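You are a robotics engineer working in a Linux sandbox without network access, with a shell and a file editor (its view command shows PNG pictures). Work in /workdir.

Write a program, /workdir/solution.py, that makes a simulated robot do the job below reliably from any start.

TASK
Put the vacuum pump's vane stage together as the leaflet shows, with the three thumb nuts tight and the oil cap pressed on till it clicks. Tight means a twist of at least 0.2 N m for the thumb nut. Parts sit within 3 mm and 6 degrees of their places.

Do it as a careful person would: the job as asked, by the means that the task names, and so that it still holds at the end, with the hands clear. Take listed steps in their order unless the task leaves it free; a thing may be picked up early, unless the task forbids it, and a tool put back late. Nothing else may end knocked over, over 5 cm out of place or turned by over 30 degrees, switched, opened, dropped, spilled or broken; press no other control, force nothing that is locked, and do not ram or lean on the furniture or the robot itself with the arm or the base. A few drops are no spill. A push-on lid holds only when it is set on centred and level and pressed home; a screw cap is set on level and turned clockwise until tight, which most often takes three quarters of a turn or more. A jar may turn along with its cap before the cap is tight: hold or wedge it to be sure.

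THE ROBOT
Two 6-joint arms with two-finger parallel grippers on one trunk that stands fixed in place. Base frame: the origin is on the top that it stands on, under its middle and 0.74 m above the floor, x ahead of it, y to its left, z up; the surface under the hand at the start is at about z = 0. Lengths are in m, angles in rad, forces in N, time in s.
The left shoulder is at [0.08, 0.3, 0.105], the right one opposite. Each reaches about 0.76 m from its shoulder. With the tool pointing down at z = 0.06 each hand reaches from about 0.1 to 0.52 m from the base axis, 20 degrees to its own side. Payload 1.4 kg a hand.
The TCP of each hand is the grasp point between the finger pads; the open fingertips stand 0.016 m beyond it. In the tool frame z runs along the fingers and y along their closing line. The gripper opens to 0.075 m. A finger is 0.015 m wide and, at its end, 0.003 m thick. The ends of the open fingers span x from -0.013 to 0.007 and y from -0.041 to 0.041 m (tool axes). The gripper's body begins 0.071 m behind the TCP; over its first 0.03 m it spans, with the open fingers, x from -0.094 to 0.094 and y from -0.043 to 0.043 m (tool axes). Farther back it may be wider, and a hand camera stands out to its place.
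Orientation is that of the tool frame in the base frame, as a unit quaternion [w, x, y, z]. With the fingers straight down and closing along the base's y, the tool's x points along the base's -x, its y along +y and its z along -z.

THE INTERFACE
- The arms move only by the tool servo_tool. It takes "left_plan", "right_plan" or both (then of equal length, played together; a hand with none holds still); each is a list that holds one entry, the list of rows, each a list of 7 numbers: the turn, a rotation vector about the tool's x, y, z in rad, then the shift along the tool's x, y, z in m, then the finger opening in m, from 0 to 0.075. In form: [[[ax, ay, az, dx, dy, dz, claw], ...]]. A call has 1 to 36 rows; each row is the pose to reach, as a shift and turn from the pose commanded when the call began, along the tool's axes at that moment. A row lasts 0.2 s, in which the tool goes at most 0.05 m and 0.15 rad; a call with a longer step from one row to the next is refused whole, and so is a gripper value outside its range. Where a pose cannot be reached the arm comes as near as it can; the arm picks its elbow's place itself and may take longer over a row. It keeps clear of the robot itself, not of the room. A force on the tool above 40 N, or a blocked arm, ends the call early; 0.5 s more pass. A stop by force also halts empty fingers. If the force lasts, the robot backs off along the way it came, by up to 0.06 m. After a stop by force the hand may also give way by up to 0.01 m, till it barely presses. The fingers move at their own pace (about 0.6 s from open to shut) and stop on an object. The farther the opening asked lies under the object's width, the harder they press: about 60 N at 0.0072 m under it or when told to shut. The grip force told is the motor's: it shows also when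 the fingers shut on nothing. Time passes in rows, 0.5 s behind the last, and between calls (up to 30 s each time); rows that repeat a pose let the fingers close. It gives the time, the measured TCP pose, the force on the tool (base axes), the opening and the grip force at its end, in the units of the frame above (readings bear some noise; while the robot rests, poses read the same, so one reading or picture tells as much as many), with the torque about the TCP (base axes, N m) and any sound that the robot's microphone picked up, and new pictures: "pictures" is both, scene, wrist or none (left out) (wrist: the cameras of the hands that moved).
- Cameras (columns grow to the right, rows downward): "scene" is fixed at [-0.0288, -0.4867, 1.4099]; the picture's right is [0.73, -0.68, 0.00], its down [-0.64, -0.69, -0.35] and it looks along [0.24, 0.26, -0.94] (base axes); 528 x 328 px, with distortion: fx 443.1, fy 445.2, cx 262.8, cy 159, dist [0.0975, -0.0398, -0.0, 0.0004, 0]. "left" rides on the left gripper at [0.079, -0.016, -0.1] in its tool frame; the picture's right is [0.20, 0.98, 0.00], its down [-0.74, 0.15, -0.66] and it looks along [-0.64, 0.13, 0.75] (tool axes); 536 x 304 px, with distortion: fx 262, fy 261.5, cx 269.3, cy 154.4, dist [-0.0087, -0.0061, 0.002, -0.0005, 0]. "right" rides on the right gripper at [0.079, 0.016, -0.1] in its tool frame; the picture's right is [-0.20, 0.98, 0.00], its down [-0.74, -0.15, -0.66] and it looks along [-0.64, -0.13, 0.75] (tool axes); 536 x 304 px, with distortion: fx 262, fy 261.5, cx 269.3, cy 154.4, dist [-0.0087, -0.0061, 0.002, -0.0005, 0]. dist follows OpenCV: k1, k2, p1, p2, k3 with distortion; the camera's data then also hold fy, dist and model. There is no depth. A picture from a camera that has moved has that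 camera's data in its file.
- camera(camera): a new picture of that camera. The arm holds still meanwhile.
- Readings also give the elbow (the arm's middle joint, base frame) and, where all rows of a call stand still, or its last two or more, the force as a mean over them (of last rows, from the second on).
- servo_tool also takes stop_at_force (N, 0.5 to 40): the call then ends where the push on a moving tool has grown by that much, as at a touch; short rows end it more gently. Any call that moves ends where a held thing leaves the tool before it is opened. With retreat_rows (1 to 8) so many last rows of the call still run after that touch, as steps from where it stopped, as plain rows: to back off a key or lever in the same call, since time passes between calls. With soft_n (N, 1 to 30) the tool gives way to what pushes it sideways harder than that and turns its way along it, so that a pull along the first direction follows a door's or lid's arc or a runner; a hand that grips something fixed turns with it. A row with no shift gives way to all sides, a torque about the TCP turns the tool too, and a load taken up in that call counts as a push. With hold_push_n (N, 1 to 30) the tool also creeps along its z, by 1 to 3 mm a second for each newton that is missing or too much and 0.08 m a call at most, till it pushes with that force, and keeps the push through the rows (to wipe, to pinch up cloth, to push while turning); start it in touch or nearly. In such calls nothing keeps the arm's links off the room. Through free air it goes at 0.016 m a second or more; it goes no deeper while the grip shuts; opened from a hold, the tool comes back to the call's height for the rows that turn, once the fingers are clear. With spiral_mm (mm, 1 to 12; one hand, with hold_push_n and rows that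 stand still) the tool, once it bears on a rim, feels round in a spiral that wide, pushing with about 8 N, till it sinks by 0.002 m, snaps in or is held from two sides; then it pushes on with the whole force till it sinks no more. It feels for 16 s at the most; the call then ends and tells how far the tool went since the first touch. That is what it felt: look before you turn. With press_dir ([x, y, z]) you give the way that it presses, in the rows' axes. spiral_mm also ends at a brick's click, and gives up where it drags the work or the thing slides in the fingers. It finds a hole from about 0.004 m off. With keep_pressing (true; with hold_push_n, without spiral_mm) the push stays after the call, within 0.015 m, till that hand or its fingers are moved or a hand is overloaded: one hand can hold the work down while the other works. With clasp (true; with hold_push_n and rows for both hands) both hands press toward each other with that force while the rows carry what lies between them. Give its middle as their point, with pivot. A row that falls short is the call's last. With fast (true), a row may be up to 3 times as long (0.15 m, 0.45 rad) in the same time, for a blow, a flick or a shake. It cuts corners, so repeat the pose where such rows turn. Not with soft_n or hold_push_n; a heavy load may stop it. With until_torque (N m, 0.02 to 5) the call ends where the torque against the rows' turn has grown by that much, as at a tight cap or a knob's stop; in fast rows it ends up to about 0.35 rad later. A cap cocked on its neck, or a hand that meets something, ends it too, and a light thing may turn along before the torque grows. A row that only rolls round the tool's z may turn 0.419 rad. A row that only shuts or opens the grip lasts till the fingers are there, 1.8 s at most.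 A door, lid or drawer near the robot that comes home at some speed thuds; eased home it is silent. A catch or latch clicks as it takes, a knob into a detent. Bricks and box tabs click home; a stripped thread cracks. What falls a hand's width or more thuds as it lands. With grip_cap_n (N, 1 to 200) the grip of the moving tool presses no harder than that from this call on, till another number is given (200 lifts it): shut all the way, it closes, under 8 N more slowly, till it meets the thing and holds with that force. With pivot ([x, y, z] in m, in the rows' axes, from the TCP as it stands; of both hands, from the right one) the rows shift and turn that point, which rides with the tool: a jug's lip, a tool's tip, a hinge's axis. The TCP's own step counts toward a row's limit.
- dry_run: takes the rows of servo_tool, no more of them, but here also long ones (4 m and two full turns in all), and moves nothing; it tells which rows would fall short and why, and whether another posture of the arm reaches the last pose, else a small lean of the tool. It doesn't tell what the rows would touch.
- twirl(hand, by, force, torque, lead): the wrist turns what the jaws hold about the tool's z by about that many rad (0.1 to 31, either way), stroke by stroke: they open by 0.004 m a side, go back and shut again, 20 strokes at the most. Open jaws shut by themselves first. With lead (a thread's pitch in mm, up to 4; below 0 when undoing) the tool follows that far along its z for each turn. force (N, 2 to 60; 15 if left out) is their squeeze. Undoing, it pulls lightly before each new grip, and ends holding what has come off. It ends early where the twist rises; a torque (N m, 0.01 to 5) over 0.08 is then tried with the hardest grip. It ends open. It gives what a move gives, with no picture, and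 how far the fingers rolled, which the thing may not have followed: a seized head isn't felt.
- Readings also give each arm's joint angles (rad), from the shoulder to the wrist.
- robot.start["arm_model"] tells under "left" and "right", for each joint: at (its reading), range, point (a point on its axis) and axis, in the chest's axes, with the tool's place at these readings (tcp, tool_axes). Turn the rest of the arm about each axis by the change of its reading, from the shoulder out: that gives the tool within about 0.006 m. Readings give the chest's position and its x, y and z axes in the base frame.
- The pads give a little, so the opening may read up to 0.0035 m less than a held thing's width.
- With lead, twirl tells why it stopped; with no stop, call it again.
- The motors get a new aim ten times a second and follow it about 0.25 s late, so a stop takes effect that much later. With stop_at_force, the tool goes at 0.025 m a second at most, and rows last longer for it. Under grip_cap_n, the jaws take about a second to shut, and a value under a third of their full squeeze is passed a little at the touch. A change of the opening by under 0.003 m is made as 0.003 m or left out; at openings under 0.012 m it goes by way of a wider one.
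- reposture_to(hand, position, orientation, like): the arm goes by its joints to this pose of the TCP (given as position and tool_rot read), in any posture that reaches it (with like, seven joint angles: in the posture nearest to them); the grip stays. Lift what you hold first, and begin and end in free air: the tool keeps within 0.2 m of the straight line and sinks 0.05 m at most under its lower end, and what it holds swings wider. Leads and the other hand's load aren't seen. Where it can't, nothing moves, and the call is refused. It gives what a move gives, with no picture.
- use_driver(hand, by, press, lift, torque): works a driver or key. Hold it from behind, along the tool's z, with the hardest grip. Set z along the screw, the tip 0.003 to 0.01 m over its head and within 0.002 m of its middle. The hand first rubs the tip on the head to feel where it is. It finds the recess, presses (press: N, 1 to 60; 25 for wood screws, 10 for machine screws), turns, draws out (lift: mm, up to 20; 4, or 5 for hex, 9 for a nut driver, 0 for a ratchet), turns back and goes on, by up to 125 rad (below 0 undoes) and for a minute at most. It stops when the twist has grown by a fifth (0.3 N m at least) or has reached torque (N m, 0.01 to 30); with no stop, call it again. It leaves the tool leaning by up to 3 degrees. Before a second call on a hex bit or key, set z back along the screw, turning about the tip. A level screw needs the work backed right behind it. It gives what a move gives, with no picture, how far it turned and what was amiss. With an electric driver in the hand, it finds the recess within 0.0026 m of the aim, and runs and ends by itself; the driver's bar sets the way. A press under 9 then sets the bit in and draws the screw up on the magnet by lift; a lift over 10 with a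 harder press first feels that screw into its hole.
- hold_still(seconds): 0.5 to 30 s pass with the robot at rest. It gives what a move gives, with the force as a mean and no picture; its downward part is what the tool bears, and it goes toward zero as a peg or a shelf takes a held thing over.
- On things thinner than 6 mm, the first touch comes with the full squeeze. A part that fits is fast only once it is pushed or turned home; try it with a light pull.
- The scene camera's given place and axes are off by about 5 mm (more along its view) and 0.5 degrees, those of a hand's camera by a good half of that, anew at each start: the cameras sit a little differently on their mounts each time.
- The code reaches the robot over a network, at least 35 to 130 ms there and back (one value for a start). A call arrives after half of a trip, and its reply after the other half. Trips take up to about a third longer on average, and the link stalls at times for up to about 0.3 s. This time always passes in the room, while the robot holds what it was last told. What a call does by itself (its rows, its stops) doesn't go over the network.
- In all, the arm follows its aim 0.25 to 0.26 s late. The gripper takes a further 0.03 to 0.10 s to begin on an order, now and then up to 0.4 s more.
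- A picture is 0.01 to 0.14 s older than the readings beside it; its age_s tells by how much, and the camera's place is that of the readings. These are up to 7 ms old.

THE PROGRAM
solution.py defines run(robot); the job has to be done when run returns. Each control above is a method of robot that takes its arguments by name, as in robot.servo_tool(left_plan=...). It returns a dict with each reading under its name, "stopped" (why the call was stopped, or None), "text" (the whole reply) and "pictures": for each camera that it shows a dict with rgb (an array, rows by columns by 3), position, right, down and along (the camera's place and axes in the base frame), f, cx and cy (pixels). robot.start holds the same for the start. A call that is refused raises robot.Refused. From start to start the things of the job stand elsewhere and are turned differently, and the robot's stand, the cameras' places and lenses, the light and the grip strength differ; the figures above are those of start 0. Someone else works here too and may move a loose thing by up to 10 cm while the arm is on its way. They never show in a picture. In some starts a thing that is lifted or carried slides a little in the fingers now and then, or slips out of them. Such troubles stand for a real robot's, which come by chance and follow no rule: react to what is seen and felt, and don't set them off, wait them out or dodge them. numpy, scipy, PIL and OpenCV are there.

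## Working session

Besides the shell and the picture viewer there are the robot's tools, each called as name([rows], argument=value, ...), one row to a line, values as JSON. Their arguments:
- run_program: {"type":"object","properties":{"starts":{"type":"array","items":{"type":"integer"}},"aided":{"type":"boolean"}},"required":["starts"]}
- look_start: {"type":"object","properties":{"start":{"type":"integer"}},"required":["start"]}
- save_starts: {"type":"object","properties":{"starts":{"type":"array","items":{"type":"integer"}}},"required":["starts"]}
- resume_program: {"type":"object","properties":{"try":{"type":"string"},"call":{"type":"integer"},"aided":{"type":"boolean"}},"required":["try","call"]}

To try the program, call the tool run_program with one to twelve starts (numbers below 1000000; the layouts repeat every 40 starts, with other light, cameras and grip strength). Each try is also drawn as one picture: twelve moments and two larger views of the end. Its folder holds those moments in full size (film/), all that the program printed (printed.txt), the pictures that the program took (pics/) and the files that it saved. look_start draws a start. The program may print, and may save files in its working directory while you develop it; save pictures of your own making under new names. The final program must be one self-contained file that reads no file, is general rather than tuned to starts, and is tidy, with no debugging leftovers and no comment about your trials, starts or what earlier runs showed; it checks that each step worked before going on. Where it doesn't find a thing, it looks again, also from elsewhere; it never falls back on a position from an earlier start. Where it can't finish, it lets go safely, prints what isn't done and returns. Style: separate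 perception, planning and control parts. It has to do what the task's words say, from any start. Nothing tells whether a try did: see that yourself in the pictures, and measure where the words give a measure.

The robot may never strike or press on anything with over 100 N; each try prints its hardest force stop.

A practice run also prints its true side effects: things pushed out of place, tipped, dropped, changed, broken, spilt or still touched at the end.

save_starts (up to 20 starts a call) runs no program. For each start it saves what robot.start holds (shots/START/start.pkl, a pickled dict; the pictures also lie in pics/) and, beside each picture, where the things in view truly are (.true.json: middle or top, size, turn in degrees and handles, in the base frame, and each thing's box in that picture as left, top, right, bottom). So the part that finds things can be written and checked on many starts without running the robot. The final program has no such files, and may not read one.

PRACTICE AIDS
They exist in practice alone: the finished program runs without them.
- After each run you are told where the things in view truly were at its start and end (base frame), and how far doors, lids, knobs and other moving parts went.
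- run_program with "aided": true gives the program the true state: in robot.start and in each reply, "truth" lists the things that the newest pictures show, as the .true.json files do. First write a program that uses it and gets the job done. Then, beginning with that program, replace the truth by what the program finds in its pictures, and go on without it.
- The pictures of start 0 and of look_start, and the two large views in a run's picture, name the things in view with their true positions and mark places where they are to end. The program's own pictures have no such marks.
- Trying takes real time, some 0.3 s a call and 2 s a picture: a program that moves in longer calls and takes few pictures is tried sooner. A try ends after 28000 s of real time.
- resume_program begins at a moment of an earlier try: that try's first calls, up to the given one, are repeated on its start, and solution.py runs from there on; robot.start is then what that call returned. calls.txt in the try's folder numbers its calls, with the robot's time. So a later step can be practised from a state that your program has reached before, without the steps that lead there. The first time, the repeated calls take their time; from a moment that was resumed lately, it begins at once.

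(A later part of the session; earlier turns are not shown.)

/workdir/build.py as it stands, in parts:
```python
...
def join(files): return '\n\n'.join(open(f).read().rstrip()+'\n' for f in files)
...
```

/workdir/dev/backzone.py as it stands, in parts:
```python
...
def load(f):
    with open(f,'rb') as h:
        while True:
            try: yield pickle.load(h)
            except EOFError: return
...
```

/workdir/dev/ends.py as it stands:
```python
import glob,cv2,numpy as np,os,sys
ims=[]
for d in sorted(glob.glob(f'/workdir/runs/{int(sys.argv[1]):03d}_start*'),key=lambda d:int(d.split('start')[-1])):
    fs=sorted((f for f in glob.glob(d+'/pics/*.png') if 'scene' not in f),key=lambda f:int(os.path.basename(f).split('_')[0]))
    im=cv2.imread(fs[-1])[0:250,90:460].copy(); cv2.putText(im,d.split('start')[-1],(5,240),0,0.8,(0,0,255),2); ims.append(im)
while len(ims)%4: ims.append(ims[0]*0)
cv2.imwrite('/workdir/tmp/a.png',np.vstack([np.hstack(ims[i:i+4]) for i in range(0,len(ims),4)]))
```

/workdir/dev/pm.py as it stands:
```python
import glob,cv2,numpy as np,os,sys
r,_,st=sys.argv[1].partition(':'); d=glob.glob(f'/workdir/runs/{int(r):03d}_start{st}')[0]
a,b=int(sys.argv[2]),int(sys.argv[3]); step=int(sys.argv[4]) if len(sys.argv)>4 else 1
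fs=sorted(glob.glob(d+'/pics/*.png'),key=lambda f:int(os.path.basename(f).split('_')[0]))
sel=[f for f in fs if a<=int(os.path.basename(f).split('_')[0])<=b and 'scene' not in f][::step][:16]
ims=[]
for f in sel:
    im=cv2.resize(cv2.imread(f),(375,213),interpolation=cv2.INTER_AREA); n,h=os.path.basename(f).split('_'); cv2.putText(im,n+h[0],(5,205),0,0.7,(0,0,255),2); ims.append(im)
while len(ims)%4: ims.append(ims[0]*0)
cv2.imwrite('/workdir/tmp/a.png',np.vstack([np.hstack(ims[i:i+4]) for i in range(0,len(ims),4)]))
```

run_program(starts=[762,765,768,771,774,777,780,783,786,789,795,798])

```text
start 762: the program ran to its end; ended at 1774 s after 860 calls; force stops 0; side effects: none; picture: runs/073_start762/film.png
truly, at the start (base frame, m): dowel pin middle [0.38, 0.332, 0.021], turned -90.0 degrees; dowel pin middle [0.38, 0.288, 0.021], turned -90.0 degrees; slotted rotor middle [0.174, 0.453, 0.014], turned -105.0 degrees; stator ring middle [0.207, 0.23, 0.014], turned 164.0 degrees; vane middle [0.23, -0.183, 0.018], turned 0.0 degrees; vane middle [0.23, -0.221, 0.018], turned 0.0 degrees; vane middle [0.23, -0.259, 0.018], turned 0.0 degrees; vane middle [0.23, -0.297, 0.018], turned 0.0 degrees; end cover middle [0.31, -0.408, 0.016], turned 86.0 degrees; thumb nut middle [0.077, -0.081, 0.011], turned -102.0 degrees; thumb nut middle [0.183, -0.004, 0.011], turned 142.0 degrees; thumb nut middle [0.283, -0.17, 0.011], turned -129.0 degrees; oil cap middle [0.43, -0.085, 0.008], turned 7.0 degrees; leaflet middle [0.59, -0.14, 0.133], turned -88.0 degrees; oil can middle [0.66, 0.5, 0.093], turned -75.0 degrees; parts bin middle [0.62, -0.58, 0.063], turned -92.0 degrees
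truly, at the end (base frame, m): dowel pin middle [0.323, -0.041, 0.057], turned -78.0 degrees; stator ring middle [0.309, 0.0, 0.066], turned -90.0 degrees; end cover middle [0.295, 0.009, 0.095], turned 30.0 degrees; thumb nut middle [0.277, -0.041, 0.099], turned 72.0 degrees; thumb nut middle [0.347, 0.0, 0.099], turned 83.0 degrees; thumb nut middle [0.277, 0.041, 0.099], turned 128.0 degrees; oil cap middle [0.3, 0.001, 0.11], turned -78.0 degrees
stator ring: it slipped out of the fingers
The vane stage is together, the nuts are tight and the cap is on.

start 765: the program ran to its end; ended at 1365 s after 610 calls; force stops 0; side effects: none; picture: runs/073_start765/film.png
truly, at the start (base frame, m): dowel pin middle [0.38, 0.332, 0.021], turned -90.0 degrees; dowel pin middle [0.38, 0.288, 0.021], turned -90.0 degrees; slotted rotor middle [0.212, 0.296, 0.014], turned 171.0 degrees; stator ring middle [0.155, 0.139, 0.014], turned 162.0 degrees; vane middle [0.23, -0.221, 0.018], turned 0.0 degrees; vane middle [0.23, -0.259, 0.018], turned 0.0 degrees; vane middle [0.23, -0.297, 0.018], turned 0.0 degrees; end cover middle [0.341, -0.316, 0.016], turned -120.0 degrees; thumb nut middle [0.133, -0.01, 0.011], turned -99.0 degrees; thumb nut middle [0.041, -0.169, 0.011], turned 110.0 degrees; thumb nut middle [0.42, -0.059, 0.011], turned 78.0 degrees; oil cap middle [0.169, -0.131, 0.008], turned 30.0 degrees; leaflet middle [0.636, -0.101, 0.133], turned -88.0 degrees; oil can middle [0.66, 0.5, 0.093], turned -75.0 degrees; parts bin middle [0.62, -0.58, 0.063], turned -92.0 degrees
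truly, at the end (base frame, m): stator ring middle [0.31, 0.0, 0.066], turned -90.0 degrees; end cover middle [0.31, 0.001, 0.097], turned -90.0 degrees; thumb nut middle [0.347, 0.0, 0.099], turned -81.0 degrees; thumb nut middle [0.373, -0.38, 0.011], turned 120.0 degrees; thumb nut middle [0.507, -0.06, 0.012], turned 124.0 degrees; oil cap middle [0.169, -0.131, 0.008], turned 30.0 degrees
dowel pin: it slipped out of the fingers
dowel pin: it does not go in
thumb nut: it slipped out of the fingers
thumb nut: the arm cannot reach that pose
thumb nut: the arm cannot reach that pose
thumb nut: there is no free way for the arm
thumb nut: the arm cannot reach that pose
thumb nut: the arm cannot reach that pose
thumb nut: the arm cannot reach that pose
thumb nut: the arm cannot reach that pose
thumb nut: the arm cannot reach that pose
thumb nut: the arm cannot reach that pose
thumb nut: the arm cannot reach that pose
thumb nut: the arm cannot reach that pose
thumb nut: there is no free way for the arm
thumb nut: there is no free way for the arm
thumb nut: the arm cannot reach that pose
thumb nut: the arm cannot reach that pose
thumb nut: giving up
Not done: 2 x thumb nut, 1 x oil cap.

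start 768: the program ran to its end; ended at 1316 s after 496 calls; force stops 0; side effects: none; picture: runs/073_start768/film.png
truly, at the start (base frame, m): slotted rotor middle [0.503, 0.503, 0.014], turned -44.0 degrees; stator ring middle [0.218, 0.383, 0.014], turned 77.0 degrees; end cover middle [0.119, 0.126, 0.016], turned 121.0 degrees; thumb nut middle [0.378, 0.037, 0.011], turned 50.0 degrees; thumb nut middle [0.305, -0.037, 0.011], turned -14.0 degrees; thumb nut middle [0.438, 0.199, 0.011], turned 92.0 degrees; oil cap middle [0.245, 0.593, 0.008], turned 108.0 degrees; parts bin middle [0.62, -0.38, 0.063], turned -92.0 degrees; leaflet middle [0.57, -0.06, 0.133], turned -96.0 degrees
truly, at the end (base frame, m): dowel pin middle [0.323, 0.241, 0.057], turned -31.0 degrees; dowel pin middle [0.323, 0.159, 0.057], turned 138.0 degrees; stator ring middle [0.309, 0.2, 0.066], turned -90.0 degrees; end cover middle [0.31, 0.2, 0.095], turned -90.0 degrees; thumb nut middle [0.277, 0.241, 0.099], turned 78.0 degrees; thumb nut middle [0.347, 0.2, 0.099], turned -18.0 degrees; thumb nut middle [0.277, 0.159, 0.099], turned 130.0 degrees; oil cap middle [0.3, 0.2, 0.11], turned 18.0 degrees
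The vane stage is together, the nuts are tight and the cap is on.

start 771: the program ran to its end; ended at 1451 s after 630 calls; force stops 0; side effects: none; picture: runs/073_start771/film.png
truly, at the start (base frame, m): dowel pin middle [0.38, 0.282, 0.021], turned -90.0 degrees; dowel pin middle [0.38, 0.238, 0.021], turned -90.0 degrees; slotted rotor middle [0.118, -0.075, 0.014], turned 54.0 degrees; stator ring middle [0.575, 0.264, 0.014], turned 58.0 degrees; vane middle [0.23, -0.233, 0.018], turned 0.0 degrees; vane middle [0.23, -0.271, 0.018], turned 0.0 degrees; vane middle [0.23, -0.309, 0.018], turned 0.0 degrees; end cover middle [0.443, -0.343, 0.016], turned 112.0 degrees; thumb nut middle [0.331, -0.219, 0.011], turned 86.0 degrees; thumb nut middle [0.409, -0.222, 0.011], turned 79.0 degrees; thumb nut middle [0.176, -0.199, 0.011], turned 89.0 degrees; oil cap middle [0.398, 0.061, 0.008], turned -42.0 degrees; leaflet middle [0.629, -0.264, 0.133], turned -92.0 degrees; oil can middle [0.66, 0.45, 0.093], turned -75.0 degrees; parts bin middle [0.62, -0.63, 0.063], turned -92.0 degrees
truly, at the end (base frame, m): dowel pin middle [0.323, -0.009, 0.057], turned -47.0 degrees; stator ring middle [0.309, -0.05, 0.066], turned -90.0 degrees; end cover middle [0.295, -0.058, 0.095], turned 150.0 degrees; thumb nut middle [0.347, -0.05, 0.099], turned 26.0 degrees; thumb nut middle [0.277, -0.091, 0.099], turned 28.0 degrees; thumb nut middle [0.277, -0.009, 0.099], turned 149.0 degrees; oil cap middle [0.3, -0.05, 0.11], turned -88.0 degrees
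The vane stage is together, the nuts are tight and the cap is on.

start 774: the program ran to its end; ended at 1855 s after 776 calls; force stops 0; side effects: none; picture: runs/073_start774/film.png
truly, at the start (base frame, m): dowel pin middle [0.38, 0.232, 0.021], turned -90.0 degrees; dowel pin middle [0.38, 0.188, 0.021], turned -90.0 degrees; slotted rotor middle [0.147, 0.158, 0.014], turned -163.0 degrees; stator ring middle [0.529, 0.067, 0.014], turned 117.0 degrees; end cover middle [0.415, -0.513, 0.016], turned -80.0 degrees; thumb nut middle [0.388, 0.044, 0.011], turned 45.0 degrees; thumb nut middle [0.408, -0.107, 0.011], turned 59.0 degrees; thumb nut middle [0.429, -0.18, 0.011], turned 179.0 degrees; oil cap middle [0.284, 0.021, 0.008], turned 123.0 degrees; leaflet middle [0.611, -0.371, 0.133], turned -90.0 degrees; oil can middle [0.66, 0.4, 0.093], turned -75.0 degrees
truly, at the end (base frame, m): dowel pin middle [0.323, -0.059, 0.057], turned -1.0 degrees; dowel pin middle [0.323, -0.141, 0.057], turned -61.0 degrees; slotted rotor middle [0.297, -0.1, 0.066], turned -179.0 degrees; stator ring middle [0.309, -0.1, 0.066], turned -90.0 degrees; vane middle [0.297, -0.082, 0.066], turned 91.0 degrees; vane middle [0.315, -0.1, 0.066], turned -1.0 degrees; vane middle [0.297, -0.12, 0.066], turned 91.0 degrees; end cover middle [0.31, -0.099, 0.095], turned -90.0 degrees; thumb nut middle [0.347, -0.1, 0.099], turned -27.0 degrees; thumb nut middle [0.277, -0.141, 0.099], turned -98.0 degrees; thumb nut middle [0.277, -0.059, 0.099], turned 82.0 degrees; oil cap middle [0.3, -0.099, 0.11], turned 21.0 degrees; leaflet middle [0.611, -0.371, 0.133], turned -90.0 degrees
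vane: it slipped out of the fingers
vane: it sticks on the way in
vane: it is not where it seemed to be
end cover: it slipped out of the fingers
The vane stage is together, the nuts are tight and the cap is on.

start 777: the program ran to its end; ended at 1374 s after 540 calls; force stops 0; side effects: none; picture: runs/073_start777/film.png
truly, at the start (base frame, m): dowel pin middle [0.38, 0.232, 0.021], turned -90.0 degrees; dowel pin middle [0.38, 0.188, 0.021], turned -90.0 degrees; slotted rotor middle [0.291, 0.284, 0.014], turned 27.0 degrees; stator ring middle [0.252, 0.097, 0.014], turned -86.0 degrees; vane middle [0.23, -0.283, 0.018], turned 0.0 degrees; vane middle [0.23, -0.321, 0.018], turned 0.0 degrees; vane middle [0.23, -0.359, 0.018], turned 0.0 degrees; vane middle [0.23, -0.397, 0.018], turned 0.0 degrees; end cover middle [0.338, -0.535, 0.016], turned 130.0 degrees; thumb nut middle [0.41, 0.003, 0.011], turned -79.0 degrees; thumb nut middle [0.415, -0.114, 0.011], turned -138.0 degrees; thumb nut middle [0.425, -0.046, 0.011], turned 113.0 degrees; oil cap middle [0.13, -0.087, 0.008], turned 132.0 degrees; leaflet middle [0.571, -0.259, 0.133], turned -91.0 degrees; oil can middle [0.66, 0.4, 0.093], turned -75.0 degrees
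truly, at the end (base frame, m): dowel pin middle [0.323, -0.141, 0.057], turned 107.0 degrees; dowel pin middle [0.323, -0.059, 0.057], turned 135.0 degrees; slotted rotor middle [0.297, -0.1, 0.066], turned -89.0 degrees; stator ring middle [0.309, -0.1, 0.066], turned -90.0 degrees; vane middle [0.296, -0.081, 0.066], turned 94.0 degrees; vane middle [0.278, -0.1, 0.066], turned 0.0 degrees; vane middle [0.317, -0.1, 0.066], turned 1.0 degrees; vane middle [0.297, -0.119, 0.066], turned 91.0 degrees; end cover middle [0.31, -0.099, 0.095], turned -90.0 degrees; thumb nut middle [0.347, -0.1, 0.099], turned 151.0 degrees; thumb nut middle [0.277, -0.141, 0.099], turned 104.0 degrees; thumb nut middle [0.277, -0.059, 0.099], turned 46.0 degrees; oil cap middle [0.3, -0.099, 0.11], turned -101.0 degrees; leaflet middle [0.571, -0.259, 0.133], turned -91.0 degrees
oil cap: it is not where it seemed to be
The vane stage is together, the nuts are tight and the cap is on.

start 780: the program ran to its end; ended at 1515 s after 570 calls; force stops 0; side effects: none; picture: runs/073_start780/film.png
truly, at the start (base frame, m): dowel pin middle [0.38, 0.432, 0.021], turned -90.0 degrees; dowel pin middle [0.38, 0.388, 0.021], turned -90.0 degrees; slotted rotor middle [0.412, 0.516, 0.014], turned -1.0 degrees; stator ring middle [0.149, 0.072, 0.014], turned 169.0 degrees; vane middle [0.23, -0.083, 0.018], turned 0.0 degrees; vane middle [0.23, -0.121, 0.018], turned 0.0 degrees; vane middle [0.23, -0.159, 0.018], turned 0.0 degrees; vane middle [0.23, -0.197, 0.018], turned 0.0 degrees; end cover middle [0.342, -0.16, 0.016], turned -4.0 degrees; thumb nut middle [0.141, -0.177, 0.011], turned -18.0 degrees; thumb nut middle [0.194, -0.019, 0.011],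 turned -92.0 degrees; thumb nut middle [0.324, -0.035, 0.011], turned 150.0 degrees; oil cap middle [0.308, 0.489, 0.008], turned 104.0 degrees; leaflet middle [0.585, -0.164, 0.133], turned -82.0 degrees; parts bin middle [0.62, -0.48, 0.063], turned -92.0 degrees; oil can middle [0.66, 0.6, 0.093], turned -75.0 degrees
truly, at the end (base frame, m): dowel pin middle [0.323, 0.06, 0.057], turned 121.0 degrees; dowel pin middle [0.323, 0.141, 0.057], turned 120.0 degrees; stator ring middle [0.309, 0.1, 0.066], turned -90.0 degrees; end cover middle [0.295, 0.108, 0.095], turned 30.0 degrees; thumb nut middle [0.277, 0.059, 0.099], turned 99.0 degrees; thumb nut middle [0.347, 0.1, 0.099], turned -45.0 degrees; thumb nut middle [0.277, 0.141, 0.099], turned 164.0 degrees; oil cap middle [0.3, 0.1, 0.11], turned 11.0 degrees
oil cap: it is not where it seemed to be
The vane stage is together, the nuts are tight and the cap is on.

start 783: the program ran to its end; ended at 1607 s after 741 calls; force stops 0; side effects: none; picture: runs/073_start783/film.png
truly, at the start (base frame, m): dowel pin middle [0.38, 0.182, 0.021], turned -90.0 degrees; dowel pin middle [0.38, 0.138, 0.021], turned -90.0 degrees; slotted rotor middle [0.224, 0.177, 0.014], turned -79.0 degrees; stator ring middle [0.403, 0.024, 0.014], turned -9.0 degrees; vane middle [0.23, -0.333, 0.018], turned 0.0 degrees; vane middle [0.23, -0.371, 0.018], turned 0.0 degrees; vane middle [0.23, -0.409, 0.018], turned 0.0 degrees; vane middle [0.23, -0.447, 0.018], turned 0.0 degrees; end cover middle [0.406, -0.317, 0.016], turned -75.0 degrees; thumb nut middle [0.14, -0.149, 0.011], turned 159.0 degrees; thumb nut middle [0.131, -0.331, 0.011], turned 91.0 degrees; thumb nut middle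 [0.378, -0.146, 0.011], turned 47.0 degrees; oil cap middle [0.186, -0.01, 0.008], turned -86.0 degrees; oil can middle [0.66, 0.35, 0.093], turned -75.0 degrees; leaflet middle [0.605, -0.326, 0.133], turned -95.0 degrees
truly, at the end (base frame, m): dowel pin middle [0.324, -0.109, 0.057], turned -19.0 degrees; stator ring middle [0.309, -0.15, 0.066], turned -90.0 degrees; vane middle [0.297, -0.131, 0.066], turned -89.0 degrees; vane middle [0.316, -0.15, 0.066], turned 0.0 degrees; vane middle [0.297, -0.169, 0.066], turned 92.0 degrees; vane middle [0.279, -0.15, 0.066], turned 1.0 degrees; end cover middle [0.296, -0.141, 0.095], turned 30.0 degrees; thumb nut middle [0.347, -0.15, 0.099], turned -90.0 degrees; thumb nut middle [0.277, -0.191, 0.099], turned 6.0 degrees; thumb nut middle [0.277, -0.109, 0.099], turned -145.0 degrees; oil cap middle [0.3, -0.15, 0.11], turned -147.0 degrees; leaflet middle [0.605, -0.326, 0.133], turned -95.0 degrees
thumb nut: the fingers do not get to it
thumb nut: it is not where it seemed to be
The vane stage is together, the nuts are tight and the cap is on.

start 786: the program ran to its end; ended at 2327 s after 972 calls; force stops 0; side effects: none; picture: runs/073_start786/film.png
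truly, at the start (base frame, m): dowel pin middle [0.38, 0.332, 0.021], turned -90.0 degrees; dowel pin middle [0.38, 0.288, 0.021], turned -90.0 degrees; slotted rotor middle [0.555, 0.199, 0.014], turned 107.0 degrees; stator ring middle [0.261, 0.197, 0.014], turned -37.0 degrees; vane middle [0.23, -0.183, 0.018], turned 0.0 degrees; vane middle [0.23, -0.221, 0.018], turned 0.0 degrees; vane middle [0.23, -0.259, 0.018], turned 0.0 degrees; vane middle [0.23, -0.297, 0.018], turned 0.0 degrees; end cover middle [0.342, -0.334, 0.016], turned -76.0 degrees; thumb nut middle [0.442, 0.062, 0.011], turned -1.0 degrees; thumb nut middle [0.082, -0.085, 0.011], turned 64.0 degrees; thumb nut middle [0.363, -0.178, 0.011], turned -37.0 degrees; oil cap middle [0.369, 0.181, 0.008], turned -103.0 degrees; leaflet middle [0.56, -0.227, 0.133], turned -92.0 degrees; oil can middle [0.66, 0.5, 0.093], turned -75.0 degrees; parts bin middle [0.62, -0.58, 0.063], turned -92.0 degrees
truly, at the end (base frame, m): dowel pin middle [0.323, 0.041, 0.057], turned 44.0 degrees; stator ring middle [0.309, 0.0, 0.066], turned -90.0 degrees; end cover middle [0.31, 0.001, 0.095], turned -90.0 degrees; thumb nut middle [0.277, 0.041, 0.099], turned 70.0 degrees; thumb nut middle [0.277, -0.041, 0.099], turned -52.0 degrees; thumb nut middle [0.347, 0.0, 0.099], turned -107.0 degrees; oil cap middle [0.3, 0.001, 0.11], turned -136.0 degrees; leaflet middle [0.56, -0.227, 0.133], turned -92.0 degrees
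thumb nut: it slipped out of the fingers
thumb nut: no grip on it is left to try
thumb nut: no grip on it is left to try
thumb nut: the fingers missed it
thumb nut: it is not where it seemed to be
thumb nut: no grip on it is left to try
thumb nut: the fingers missed it
thumb nut: no grip on it is left to try
thumb nut: it is not where it seemed to be
thumb nut: it slipped out of the fingers
thumb nut: it slipped out of the fingers
thumb nut: it does not go in
thumb nut: it is not where it seemed to be
thumb nut: it slipped out of the fingers
The vane stage is together, the nuts are tight and the cap is on.

start 789: the program ran to its end; ended at 1539 s after 616 calls; force stops 0; side effects: none; picture: runs/073_start789/film.png
truly, at the start (base frame, m): dowel pin middle [0.38, 0.432, 0.021], turned -90.0 degrees; dowel pin middle [0.38, 0.388, 0.021], turned -90.0 degrees; slotted rotor middle [0.249, 0.576, 0.014], turned 177.0 degrees; stator ring middle [0.133, 0.446, 0.014], turned -175.0 degrees; vane middle [0.23, -0.083, 0.018], turned 0.0 degrees; vane middle [0.23, -0.121, 0.018], turned 0.0 degrees; vane middle [0.23, -0.159, 0.018], turned 0.0 degrees; vane middle [0.23, -0.197, 0.018], turned 0.0 degrees; end cover middle [0.327, -0.25, 0.016], turned -127.0 degrees; thumb nut middle [0.147, 0.053, 0.011], turned -98.0 degrees; thumb nut middle [0.169, -0.014, 0.011], turned 135.0 degrees; thumb nut middle [0.298, -0.06, 0.011], turned -33.0 degrees; oil cap middle [0.458, 0.12, 0.008], turned -20.0 degrees; leaflet middle [0.567, -0.159, 0.133], turned -87.0 degrees; parts bin middle [0.62, -0.48, 0.063], turned -92.0 degrees; oil can middle [0.66, 0.6, 0.093], turned -75.0 degrees
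truly, at the end (base frame, m): stator ring middle [0.309, 0.1, 0.066], turned -90.0 degrees; end cover middle [0.295, 0.092, 0.095], turned 150.0 degrees; thumb nut middle [0.277, 0.059, 0.099], turned 123.0 degrees; thumb nut middle [0.347, 0.1, 0.099], turned 124.0 degrees; thumb nut middle [0.277, 0.141, 0.099], turned 58.0 degrees; oil cap middle [0.3, 0.101, 0.11], turned 56.0 degrees
stator ring: it is not where it seemed to be
oil cap: it is not where it seemed to be
The vane stage is together, the nuts are tight and the cap is on.

start 795: the program ran to its end; ended at 1490 s after 631 calls; force stops 0; side effects: none; picture: runs/073_start795/film.png
truly, at the start (base frame, m): dowel pin middle [0.38, 0.332, 0.021], turned -90.0 degrees; dowel pin middle [0.38, 0.288, 0.021], turned -90.0 degrees; slotted rotor middle [0.544, 0.236, 0.014], turned -137.0 degrees; stator ring middle [0.297, 0.193, 0.014], turned -118.0 degrees; vane middle [0.23, -0.183, 0.018], turned 0.0 degrees; vane middle [0.23, -0.221, 0.018], turned 0.0 degrees; vane middle [0.23, -0.259, 0.018], turned 0.0 degrees; vane middle [0.23, -0.297, 0.018], turned 0.0 degrees; end cover middle [0.374, -0.196, 0.016], turned 175.0 degrees; thumb nut middle [0.42, -0.347, 0.011], turned -107.0 degrees; thumb nut middle [0.176, -0.015, 0.011], turned -143.0 degrees; thumb nut middle [0.313, -0.34, 0.011], turned -82.0 degrees; oil cap middle [0.108, 0.161, 0.008], turned 164.0 degrees; leaflet middle [0.579, -0.196, 0.133], turned -85.0 degrees; oil can middle [0.66, 0.5, 0.093], turned -75.0 degrees; parts bin middle [0.62, -0.58, 0.063], turned -92.0 degrees
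truly, at the end (base frame, m): dowel pin middle [0.323, -0.041, 0.057], turned -91.0 degrees; stator ring middle [0.309, 0.0, 0.066], turned -90.0 degrees; end cover middle [0.296, -0.008, 0.095], turned 150.0 degrees; thumb nut middle [0.347, 0.0, 0.099], turned 126.0 degrees
The vane stage is together, the nuts are tight and the cap is on.

start 798: the program ran to its end; ended at 901 s after 355 calls; force stops 0; side effects: none; picture: runs/073_start798/film.png
truly, at the start (base frame, m): dowel pin middle [0.38, 0.232, 0.021], turned -90.0 degrees; dowel pin middle [0.38, 0.188, 0.021], turned -90.0 degrees; slotted rotor middle [0.155, 0.148, 0.014], turned -131.0 degrees; stator ring middle [0.421, 0.051, 0.014], turned 0.0 degrees; vane middle [0.23, -0.283, 0.018], turned 0.0 degrees; vane middle [0.23, -0.321, 0.018], turned 0.0 degrees; vane middle [0.23, -0.359, 0.018], turned 0.0 degrees; vane middle [0.23, -0.397, 0.018], turned 0.0 degrees; end cover middle [0.368, -0.35, 0.016], turned -84.0 degrees; thumb nut middle [0.351, -0.238, 0.011], turned -43.0 degrees; thumb nut middle [0.444, -0.183, 0.011], turned 130.0 degrees; thumb nut middle [0.411, -0.126, 0.011], turned -135.0 degrees; oil cap middle [0.174, 0.076, 0.008], turned -86.0 degrees; leaflet middle [0.601, -0.323, 0.133], turned -91.0 degrees; oil can middle [0.66, 0.4, 0.093], turned -75.0 degrees
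truly, at the end (base frame, m): stator ring middle [0.309, -0.1, 0.066], turned -90.0 degrees; end cover middle [0.31, -0.1, 0.096], turned -90.0 degrees; thumb nut middle [0.444, -0.184, 0.011], turned 128.0 degrees; thumb nut middle [0.41, -0.126, 0.011], turned -133.0 degrees; oil cap middle [0.174, 0.076, 0.008], turned -86.0 degrees; leaflet middle [0.601, -0.323, 0.133], turned -91.0 degrees
thumb nut: it slipped out of the fingers
thumb nut: it slipped out of the fingers
found no thumb nut
Not done: 3 x thumb nut, 1 x oil cap.
```

```bash
cd /workdir && cmp solution.py tmp/solution_064.py && python dev/ends.py 073
```

```text
(no output)
```

View /workdir/tmp/a.png

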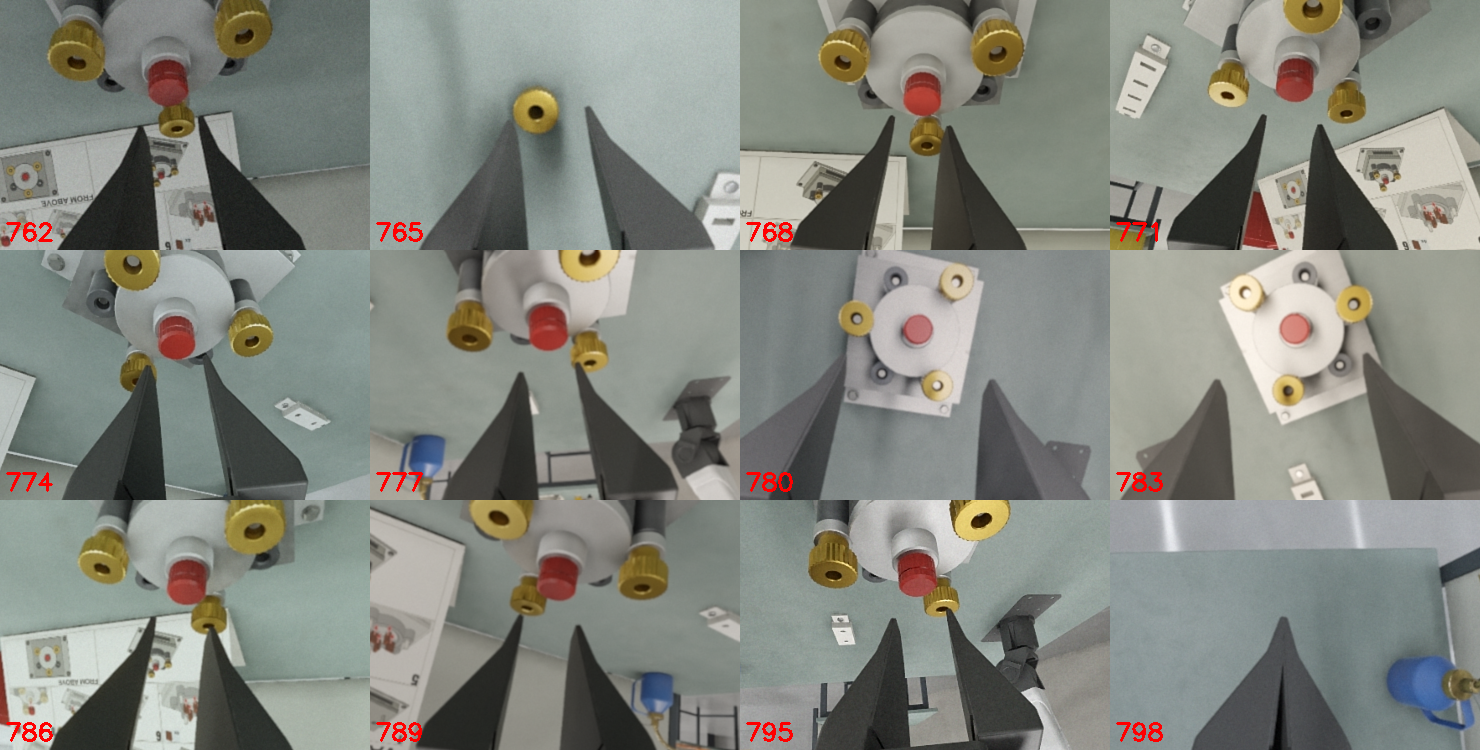

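View /workdir/runs/073_start765/film.png

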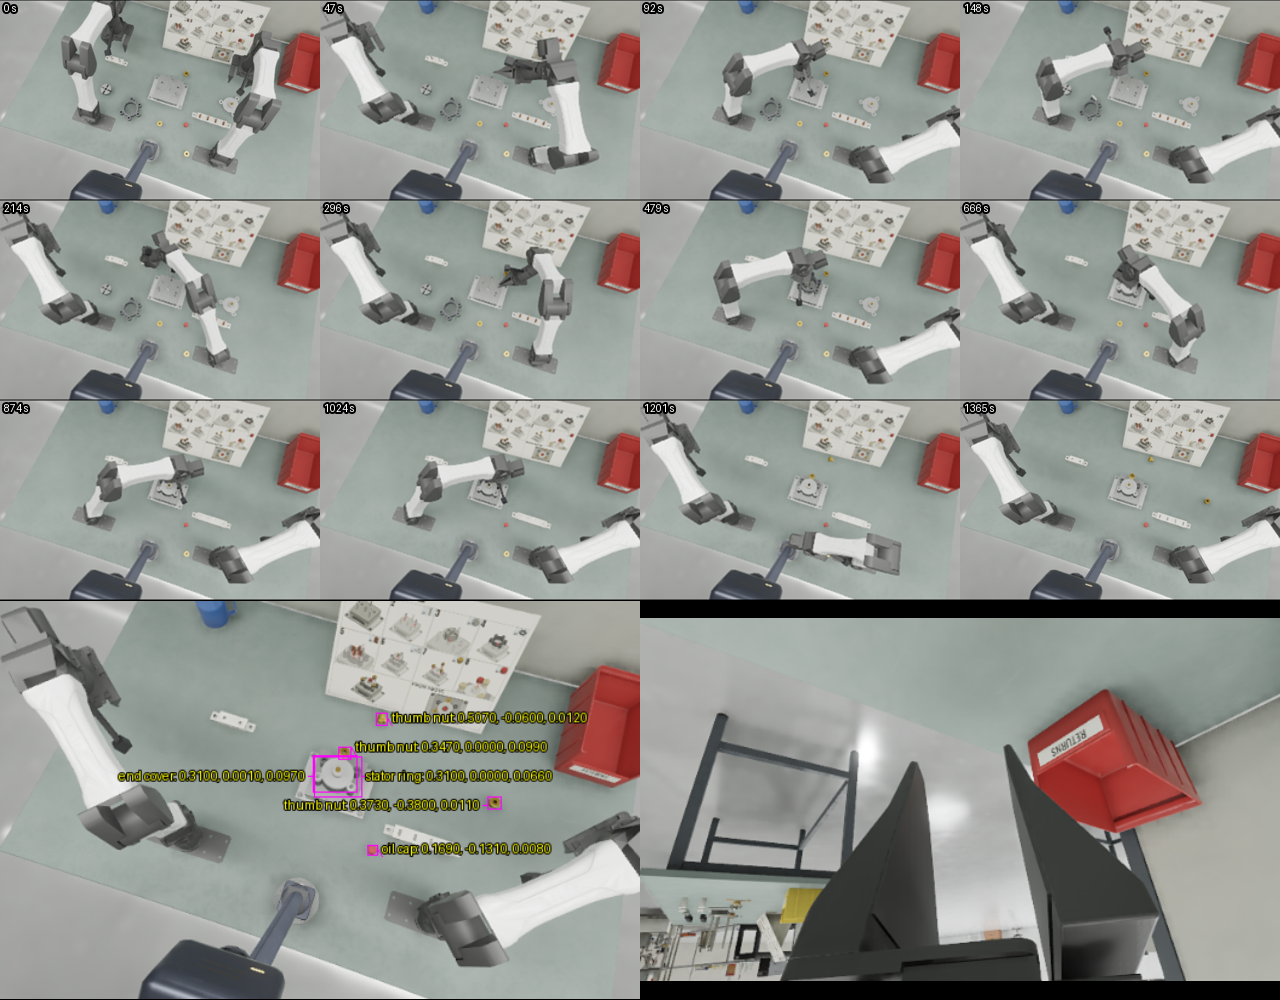

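```bash
cd /workdir && python - <<'EOF'
import glob,json,os
L=[l.split() for l in open('runs/073_start765/calls.txt')]
t=[float(l[1]) for l in L]
def show(a,b): print(' '.join(f"{L[i][0]}{L[i][3][0]}:{t[i]-t[i-1]:.1f}" for i in range(a-1,min(b,len(L)))))
k=[i for i,x in enumerate(t) if x>1170][0]; show(k,610)
fs=sorted(glob.glob('runs/073_start765/pics/*t.json'),key=lambda f:int(os.path.basename(f).split('_')[0]))
for f in fs[-22:]:
    d=json.load(open(f)); print(os.path.basename(f)[:5],d['position'],[round(x,2) for x in d['along']])
n=[int(os.path.basename(f).split('_')[0]) for f in fs]; os.system(f'python dev/pm.py 73:765 {n[-16]} {n[-1]} 1')
EOF
sed -n '/    def best_turn/,/^class Reach/p' solution.py
```

```text
526s:0.8 527s:12.7 528s:1.0 529s:0.9 530s:13.3 531s:1.0 532s:0.8 533s:13.4 534s:1.0 535s:0.8 536s:15.1 537s:1.0 538s:0.8 539s:13.4 540s:1.0 541s:0.8 542s:13.4 543s:1.0 544s:0.9 545s:13.2 546s:1.0 547s:0.9 548s:15.6 549s:0.9 550s:15.0 551s:0.9 552s:15.9 553s:1.1 554s:0.8 555s:13.4 556s:1.0 557s:0.8 558s:14.8 559r:0.9 560s:1.6 561s:1.7 562s:1.7 563s:1.7 564s:1.7 565s:1.3 566s:2.0 567r:1.0 568s:5.8
562_r [0.0232, -0.229, 0.1684] [0.16, 0.49, -0.86]
563_r [0.0225, -0.2283, 0.1389] [0.17, 0.48, -0.86]
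565_r [0.023, -0.2312, 0.143] [0.17, 0.46, -0.87]
567_r [0.0229, -0.2316, 0.1438] [0.17, 0.46, -0.87]
575_r [0.0229, -0.2309, 0.1443] [0.17, 0.46, -0.87]
586_r [0.0225, -0.2301, 0.1453] [0.17, 0.46, -0.87]
592_r [0.0227, -0.2299, 0.1456] [0.17, 0.46, -0.87]
598_r [0.0227, -0.2299, 0.1458] [0.17, 0.46, -0.87]
605_r [0.0229, -0.23, 0.146] [0.17, 0.46, -0.87]
611_r [0.0229, -0.23, 0.1462] [0.17, 0.46, -0.87]
617_r [0.0229, -0.2301, 0.1463] [0.17, 0.46, -0.87]
623_r [0.023, -0.2301, 0.1464] [0.17, 0.46, -0.87]
629_r [0.0231, -0.2302, 0.1465] [0.17, 0.46, -0.87]
644_r [0.0229, -0.2304, 0.1469] [0.17, 0.46, -0.87]
650_r [0.0229, -0.2305, 0.147] [0.17, 0.46, -0.87]
657_r [0.3708, -0.4371, 0.1514] [0.04, 0.47, -0.88]
659_r [0.3727, -0.4371, 0.1432] [0.03, 0.48, -0.88]
660_r [0.3699, -0.4377, 0.1436] [0.03, 0.47, -0.88]
661_r [0.3723, -0.4372, 0.1436] [0.01, 0.47, -0.88]
662_r [0.3728, -0.4369, 0.144] [0.02, 0.47, -0.88]
663_r [0.3711, -0.434, 0.1393] [0.02, 0.46, -0.89]
665_r [0.3671, -0.4337, 0.1694] [-0.01, 0.46, -0.89]
    def best_turn(self, hand, seat):
        """The turn in the seat that suits the hand that holds the thing; None if it is out of reach."""
        thing = hand.held
        tools = seat.pose(seat.release) @ thing.kind.turns @ inverse(thing.local)
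        cost = self.cost(hand, tools, (0, seat.entry - seat.release), hand.gap + LETTING_GO, thing, -0.003, leeway=0.07)
        return thing.kind.turns[cost.argmin()] if np.isfinite(cost.min()) else None


class Reach:
```

View /workdir/tmp/a.png

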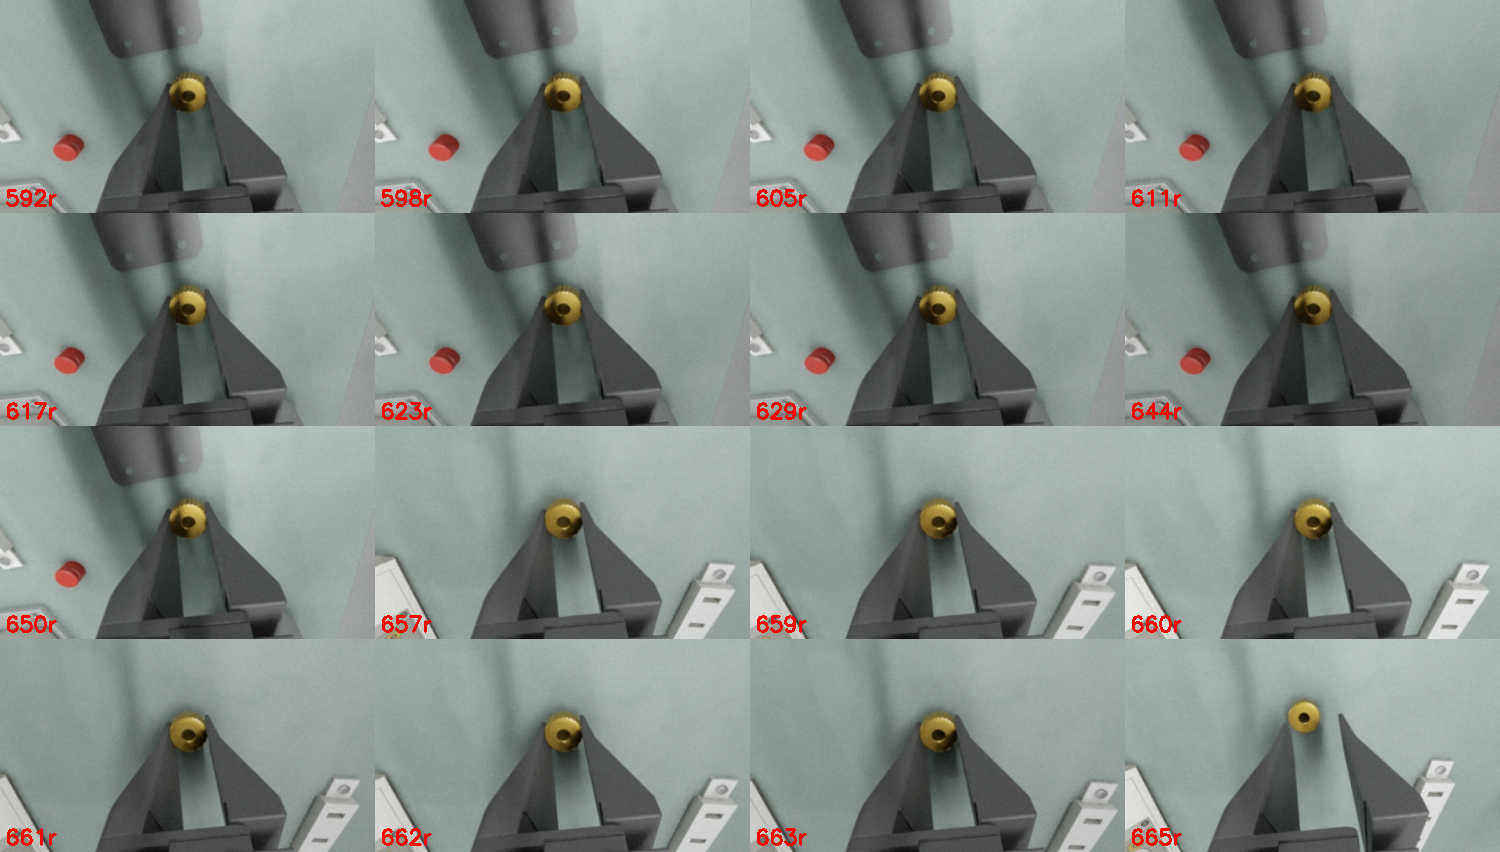

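```bash
cd /workdir && python - <<'EOF'
import glob,json,os
L=[l.split() for l in open('runs/073_start765/calls.txt')]
t=[float(l[1]) for l in L]
def show(a,b): print(' '.join(f"{L[i][0]}{L[i][3][0]}:{t[i]-t[i-1]:.1f}" for i in range(a-1,min(b,len(L)))))
show(492,528)
fs=sorted(glob.glob('runs/073_start798/pics/*t.json'),key=lambda f:int(os.path.basename(f).split('_')[0]))
print(' '.join(os.path.basename(f)[:5] for f in fs if 195<int(os.path.basename(f).split('_')[0])<300))
EOF
python dev/pm.py 73:798 212 250 1
cat > solution.py <<'EOF'
import itertools
import numpy as np
from scipy.spatial.transform import Rotation as R
def run(robot):
    s = robot.start
    print(s.get("stopped"), {k: s[k] for k in s if k.startswith("right_") or "reach" in k})
    w, a, b, c = s["right_tool_rot"]; M = R.from_quat([a, b, c, w]).as_matrix()
    def ask(name, turn, d):
        rows = [[*(M.T @ np.array(turn) * k / 3), *(M.T @ np.array(d) * k / 3), 0.0] for k in (1, 2, 3)]
        print(name, robot.dry_run(right_plan=[rows])["text"][:170].replace("\n", " "))
    for i, sign in itertools.product(range(3), (1, -1)):
        e = np.eye(3)[i] * sign
        ask(f"shift {e}", [0, 0, 0], 0.015 * e)
        ask(f"turn {e}", 0.12 * e, [0, 0, 0])
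EOF
```

```text
492s:2.0 493s:4.8 494r:1.8 495s:4.9 496r:1.7 497s:3.1 498r:1.7 499s:6.6 500r:2.0 501s:7.8 502s:1.0 503r:2.3 504d:0.1 505s:5.1 506r:1.0 507s:0.7 508r:1.0 509s:2.0 510s:2.1 511s:1.6 512s:0.7 513s:2.0 514s:1.0 515s:0.8 516s:0.9 517s:13.2 518s:1.0 519s:0.9 520s:15.2 521s:0.8 522s:14.5 523r:1.0 524s:0.7 525r:0.8 526s:0.8 527s:12.7 528s:1.0
197_r 200_r 201_r 203_r 204_r 206_r 207_r 208_r 211_r 213_r 215_r 217_r 218_r 222_r 225_r 228_r 230_r 232_r 233_r 238_r 240_r 242_r 244_r 247_r 249_r 250_r 251_r 253_r 255_r 257_r 260_r 262_r 264_r 266_r 269_r 271_r 273_r 277_l 280_l 284_r 286_r 290_l 293_l 295_l 299_r
```

View /workdir/tmp/a.png

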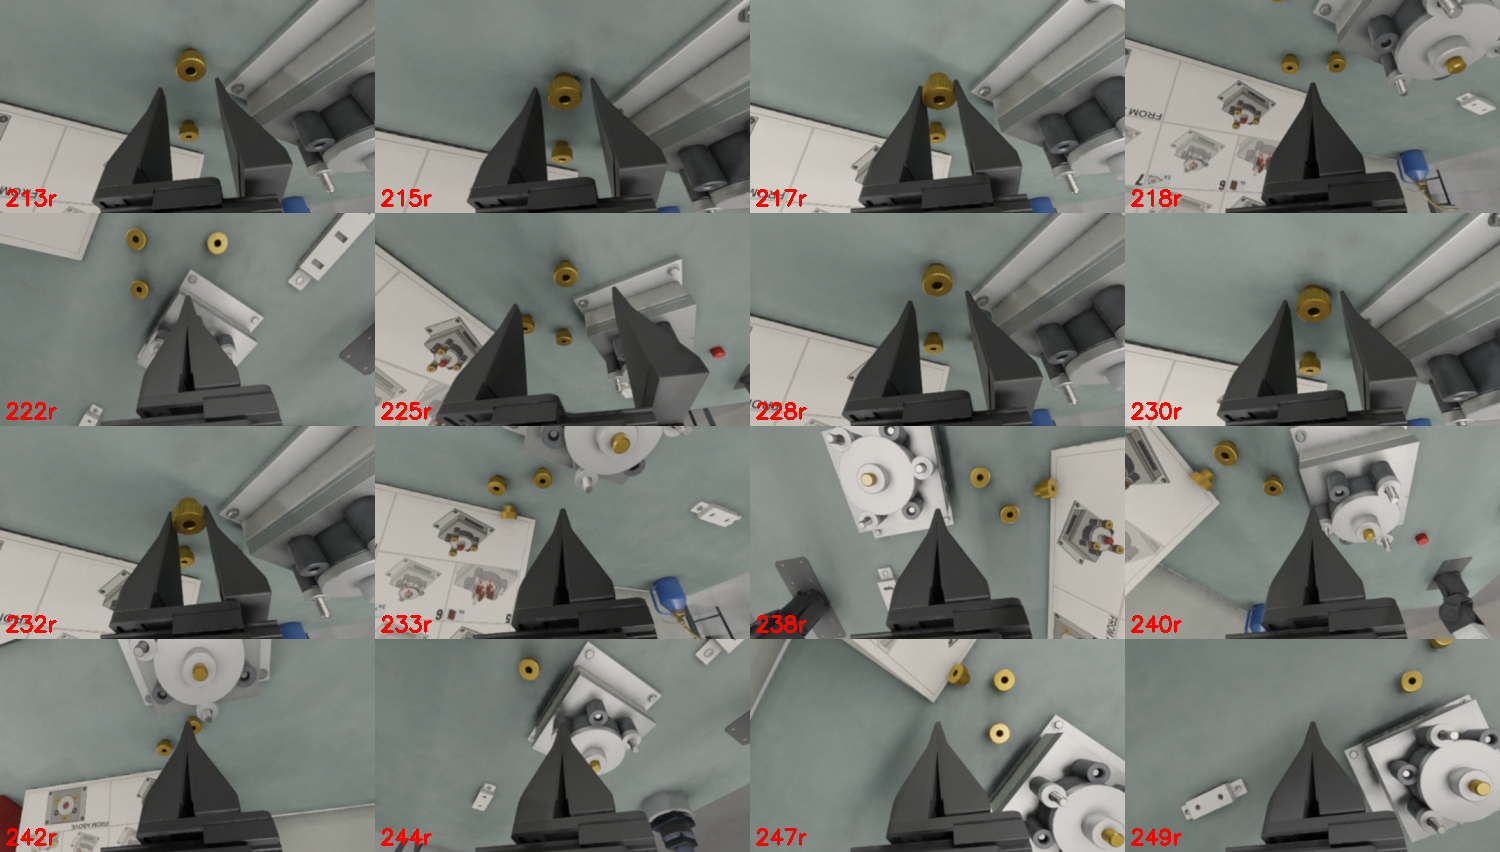

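resume_program(try="073_start765", call=526, aided=true)

```text
start 765: the program ran to its end; ended at 1117 s after 12 calls; force stops 0; side effects: vp nut1 is still touched; picture: runs/074_start765/film.png
truly, at the start (base frame, m): dowel pin middle [0.38, 0.332, 0.021], turned -90.0 degrees; dowel pin middle [0.38, 0.288, 0.021], turned -90.0 degrees; slotted rotor middle [0.212, 0.296, 0.014], turned 171.0 degrees; stator ring middle [0.155, 0.139, 0.014], turned 162.0 degrees; vane middle [0.23, -0.221, 0.018], turned 0.0 degrees; vane middle [0.23, -0.259, 0.018], turned 0.0 degrees; vane middle [0.23, -0.297, 0.018], turned 0.0 degrees; end cover middle [0.341, -0.316, 0.016], turned -120.0 degrees; thumb nut middle [0.133, -0.01, 0.011], turned -99.0 degrees; thumb nut middle [0.041, -0.169, 0.011], turned 110.0 degrees; thumb nut middle [0.42, -0.059, 0.011], turned 78.0 degrees; oil cap middle [0.169, -0.131, 0.008], turned 30.0 degrees; leaflet middle [0.636, -0.101, 0.133], turned -88.0 degrees; oil can middle [0.66, 0.5, 0.093], turned -75.0 degrees; parts bin middle [0.62, -0.58, 0.063], turned -92.0 degrees
truly, at the end (base frame, m): dowel pin middle [0.324, -0.041, 0.057], turned -149.0 degrees; dowel pin middle [0.324, 0.041, 0.057], turned -62.0 degrees; stator ring middle [0.31, 0.0, 0.066], turned -90.0 degrees; end cover middle [0.31, 0.001, 0.097], turned -90.0 degrees; thumb nut middle [0.347, 0.0, 0.099], turned -81.0 degrees; thumb nut middle [0.042, -0.175, 0.014], turned 110.0 degrees; thumb nut middle [0.507, -0.06, 0.012], turned 124.0 degrees; oil cap middle [0.169, -0.131, 0.008], turned 30.0 degrees
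None {'right_position': [0.0435, -0.176, 0.0295], 'right_tool_rot': [-0.072, -0.688, 0.718, -0.081], 'right_ft_force': [1.1, -0.6, -2.6], 'right_ft_torque': [0.01, 0.05, -0.01], 'right_finger_gap': 0.0244, 'right_grip_force': 51.2, 'right_joint angles': [1.649, -0.099, 0.0, 2.374, 1.084, 1.562, 0.12], 'right_elbow': [0.0602, -0.3062, 0.368], 'right hand out of reach, approached as far as the arm can': "row 1 (row 1: the arm would meet the robot's body; short by 0.01 m and 0.017 rad)"}
shift [1. 0. 0.] right hand would fall short: row 1, 2, 3 (row 1: the arm would meet the robot's body; short by 0.005 m and 0.0 rad; no clear posture reaches the last pose from here; it d
turn [1. 0. 0.] every row is in reach
shift [-1. -0. -0.] every row is in reach
turn [-1. -0. -0.] right hand would fall short: row 2, 3 (row 2: the arm would meet the robot's body; short by 0.0 m and 0.087 rad; no clear posture reaches the last pose from here; it does
shift [0. 1. 0.] every row is in reach
turn [0. 1. 0.] every row is in reach
shift [-0. -1. -0.] right hand would fall short: row 1, 2, 3 (row 1: the arm would meet the robot's body; short by 0.005 m and 0.0 rad; no clear posture reaches the last pose from here)
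turn [-0. -1. -0.] right hand would fall short: row 2, 3 (row 2: the arm would meet the robot's body; short by 0.0 m and 0.087 rad; no clear posture reaches the last pose from here; it does
shift [0. 0. 1.] right hand would fall short: row 1, 2, 3 (row 1: the arm would meet the robot's body; short by 0.005 m and 0.0 rad; no clear posture reaches the last pose from here; it d
turn [0. 0. 1.] every row is in reach
shift [-0. -0. -1.] every row is in reach
turn [-0. -0. -1.] right hand would fall short: row 2, 3 (row 2: the arm would meet the robot's body; short by 0.0 m and 0.087 rad; no clear posture reaches the last pose from here)
```

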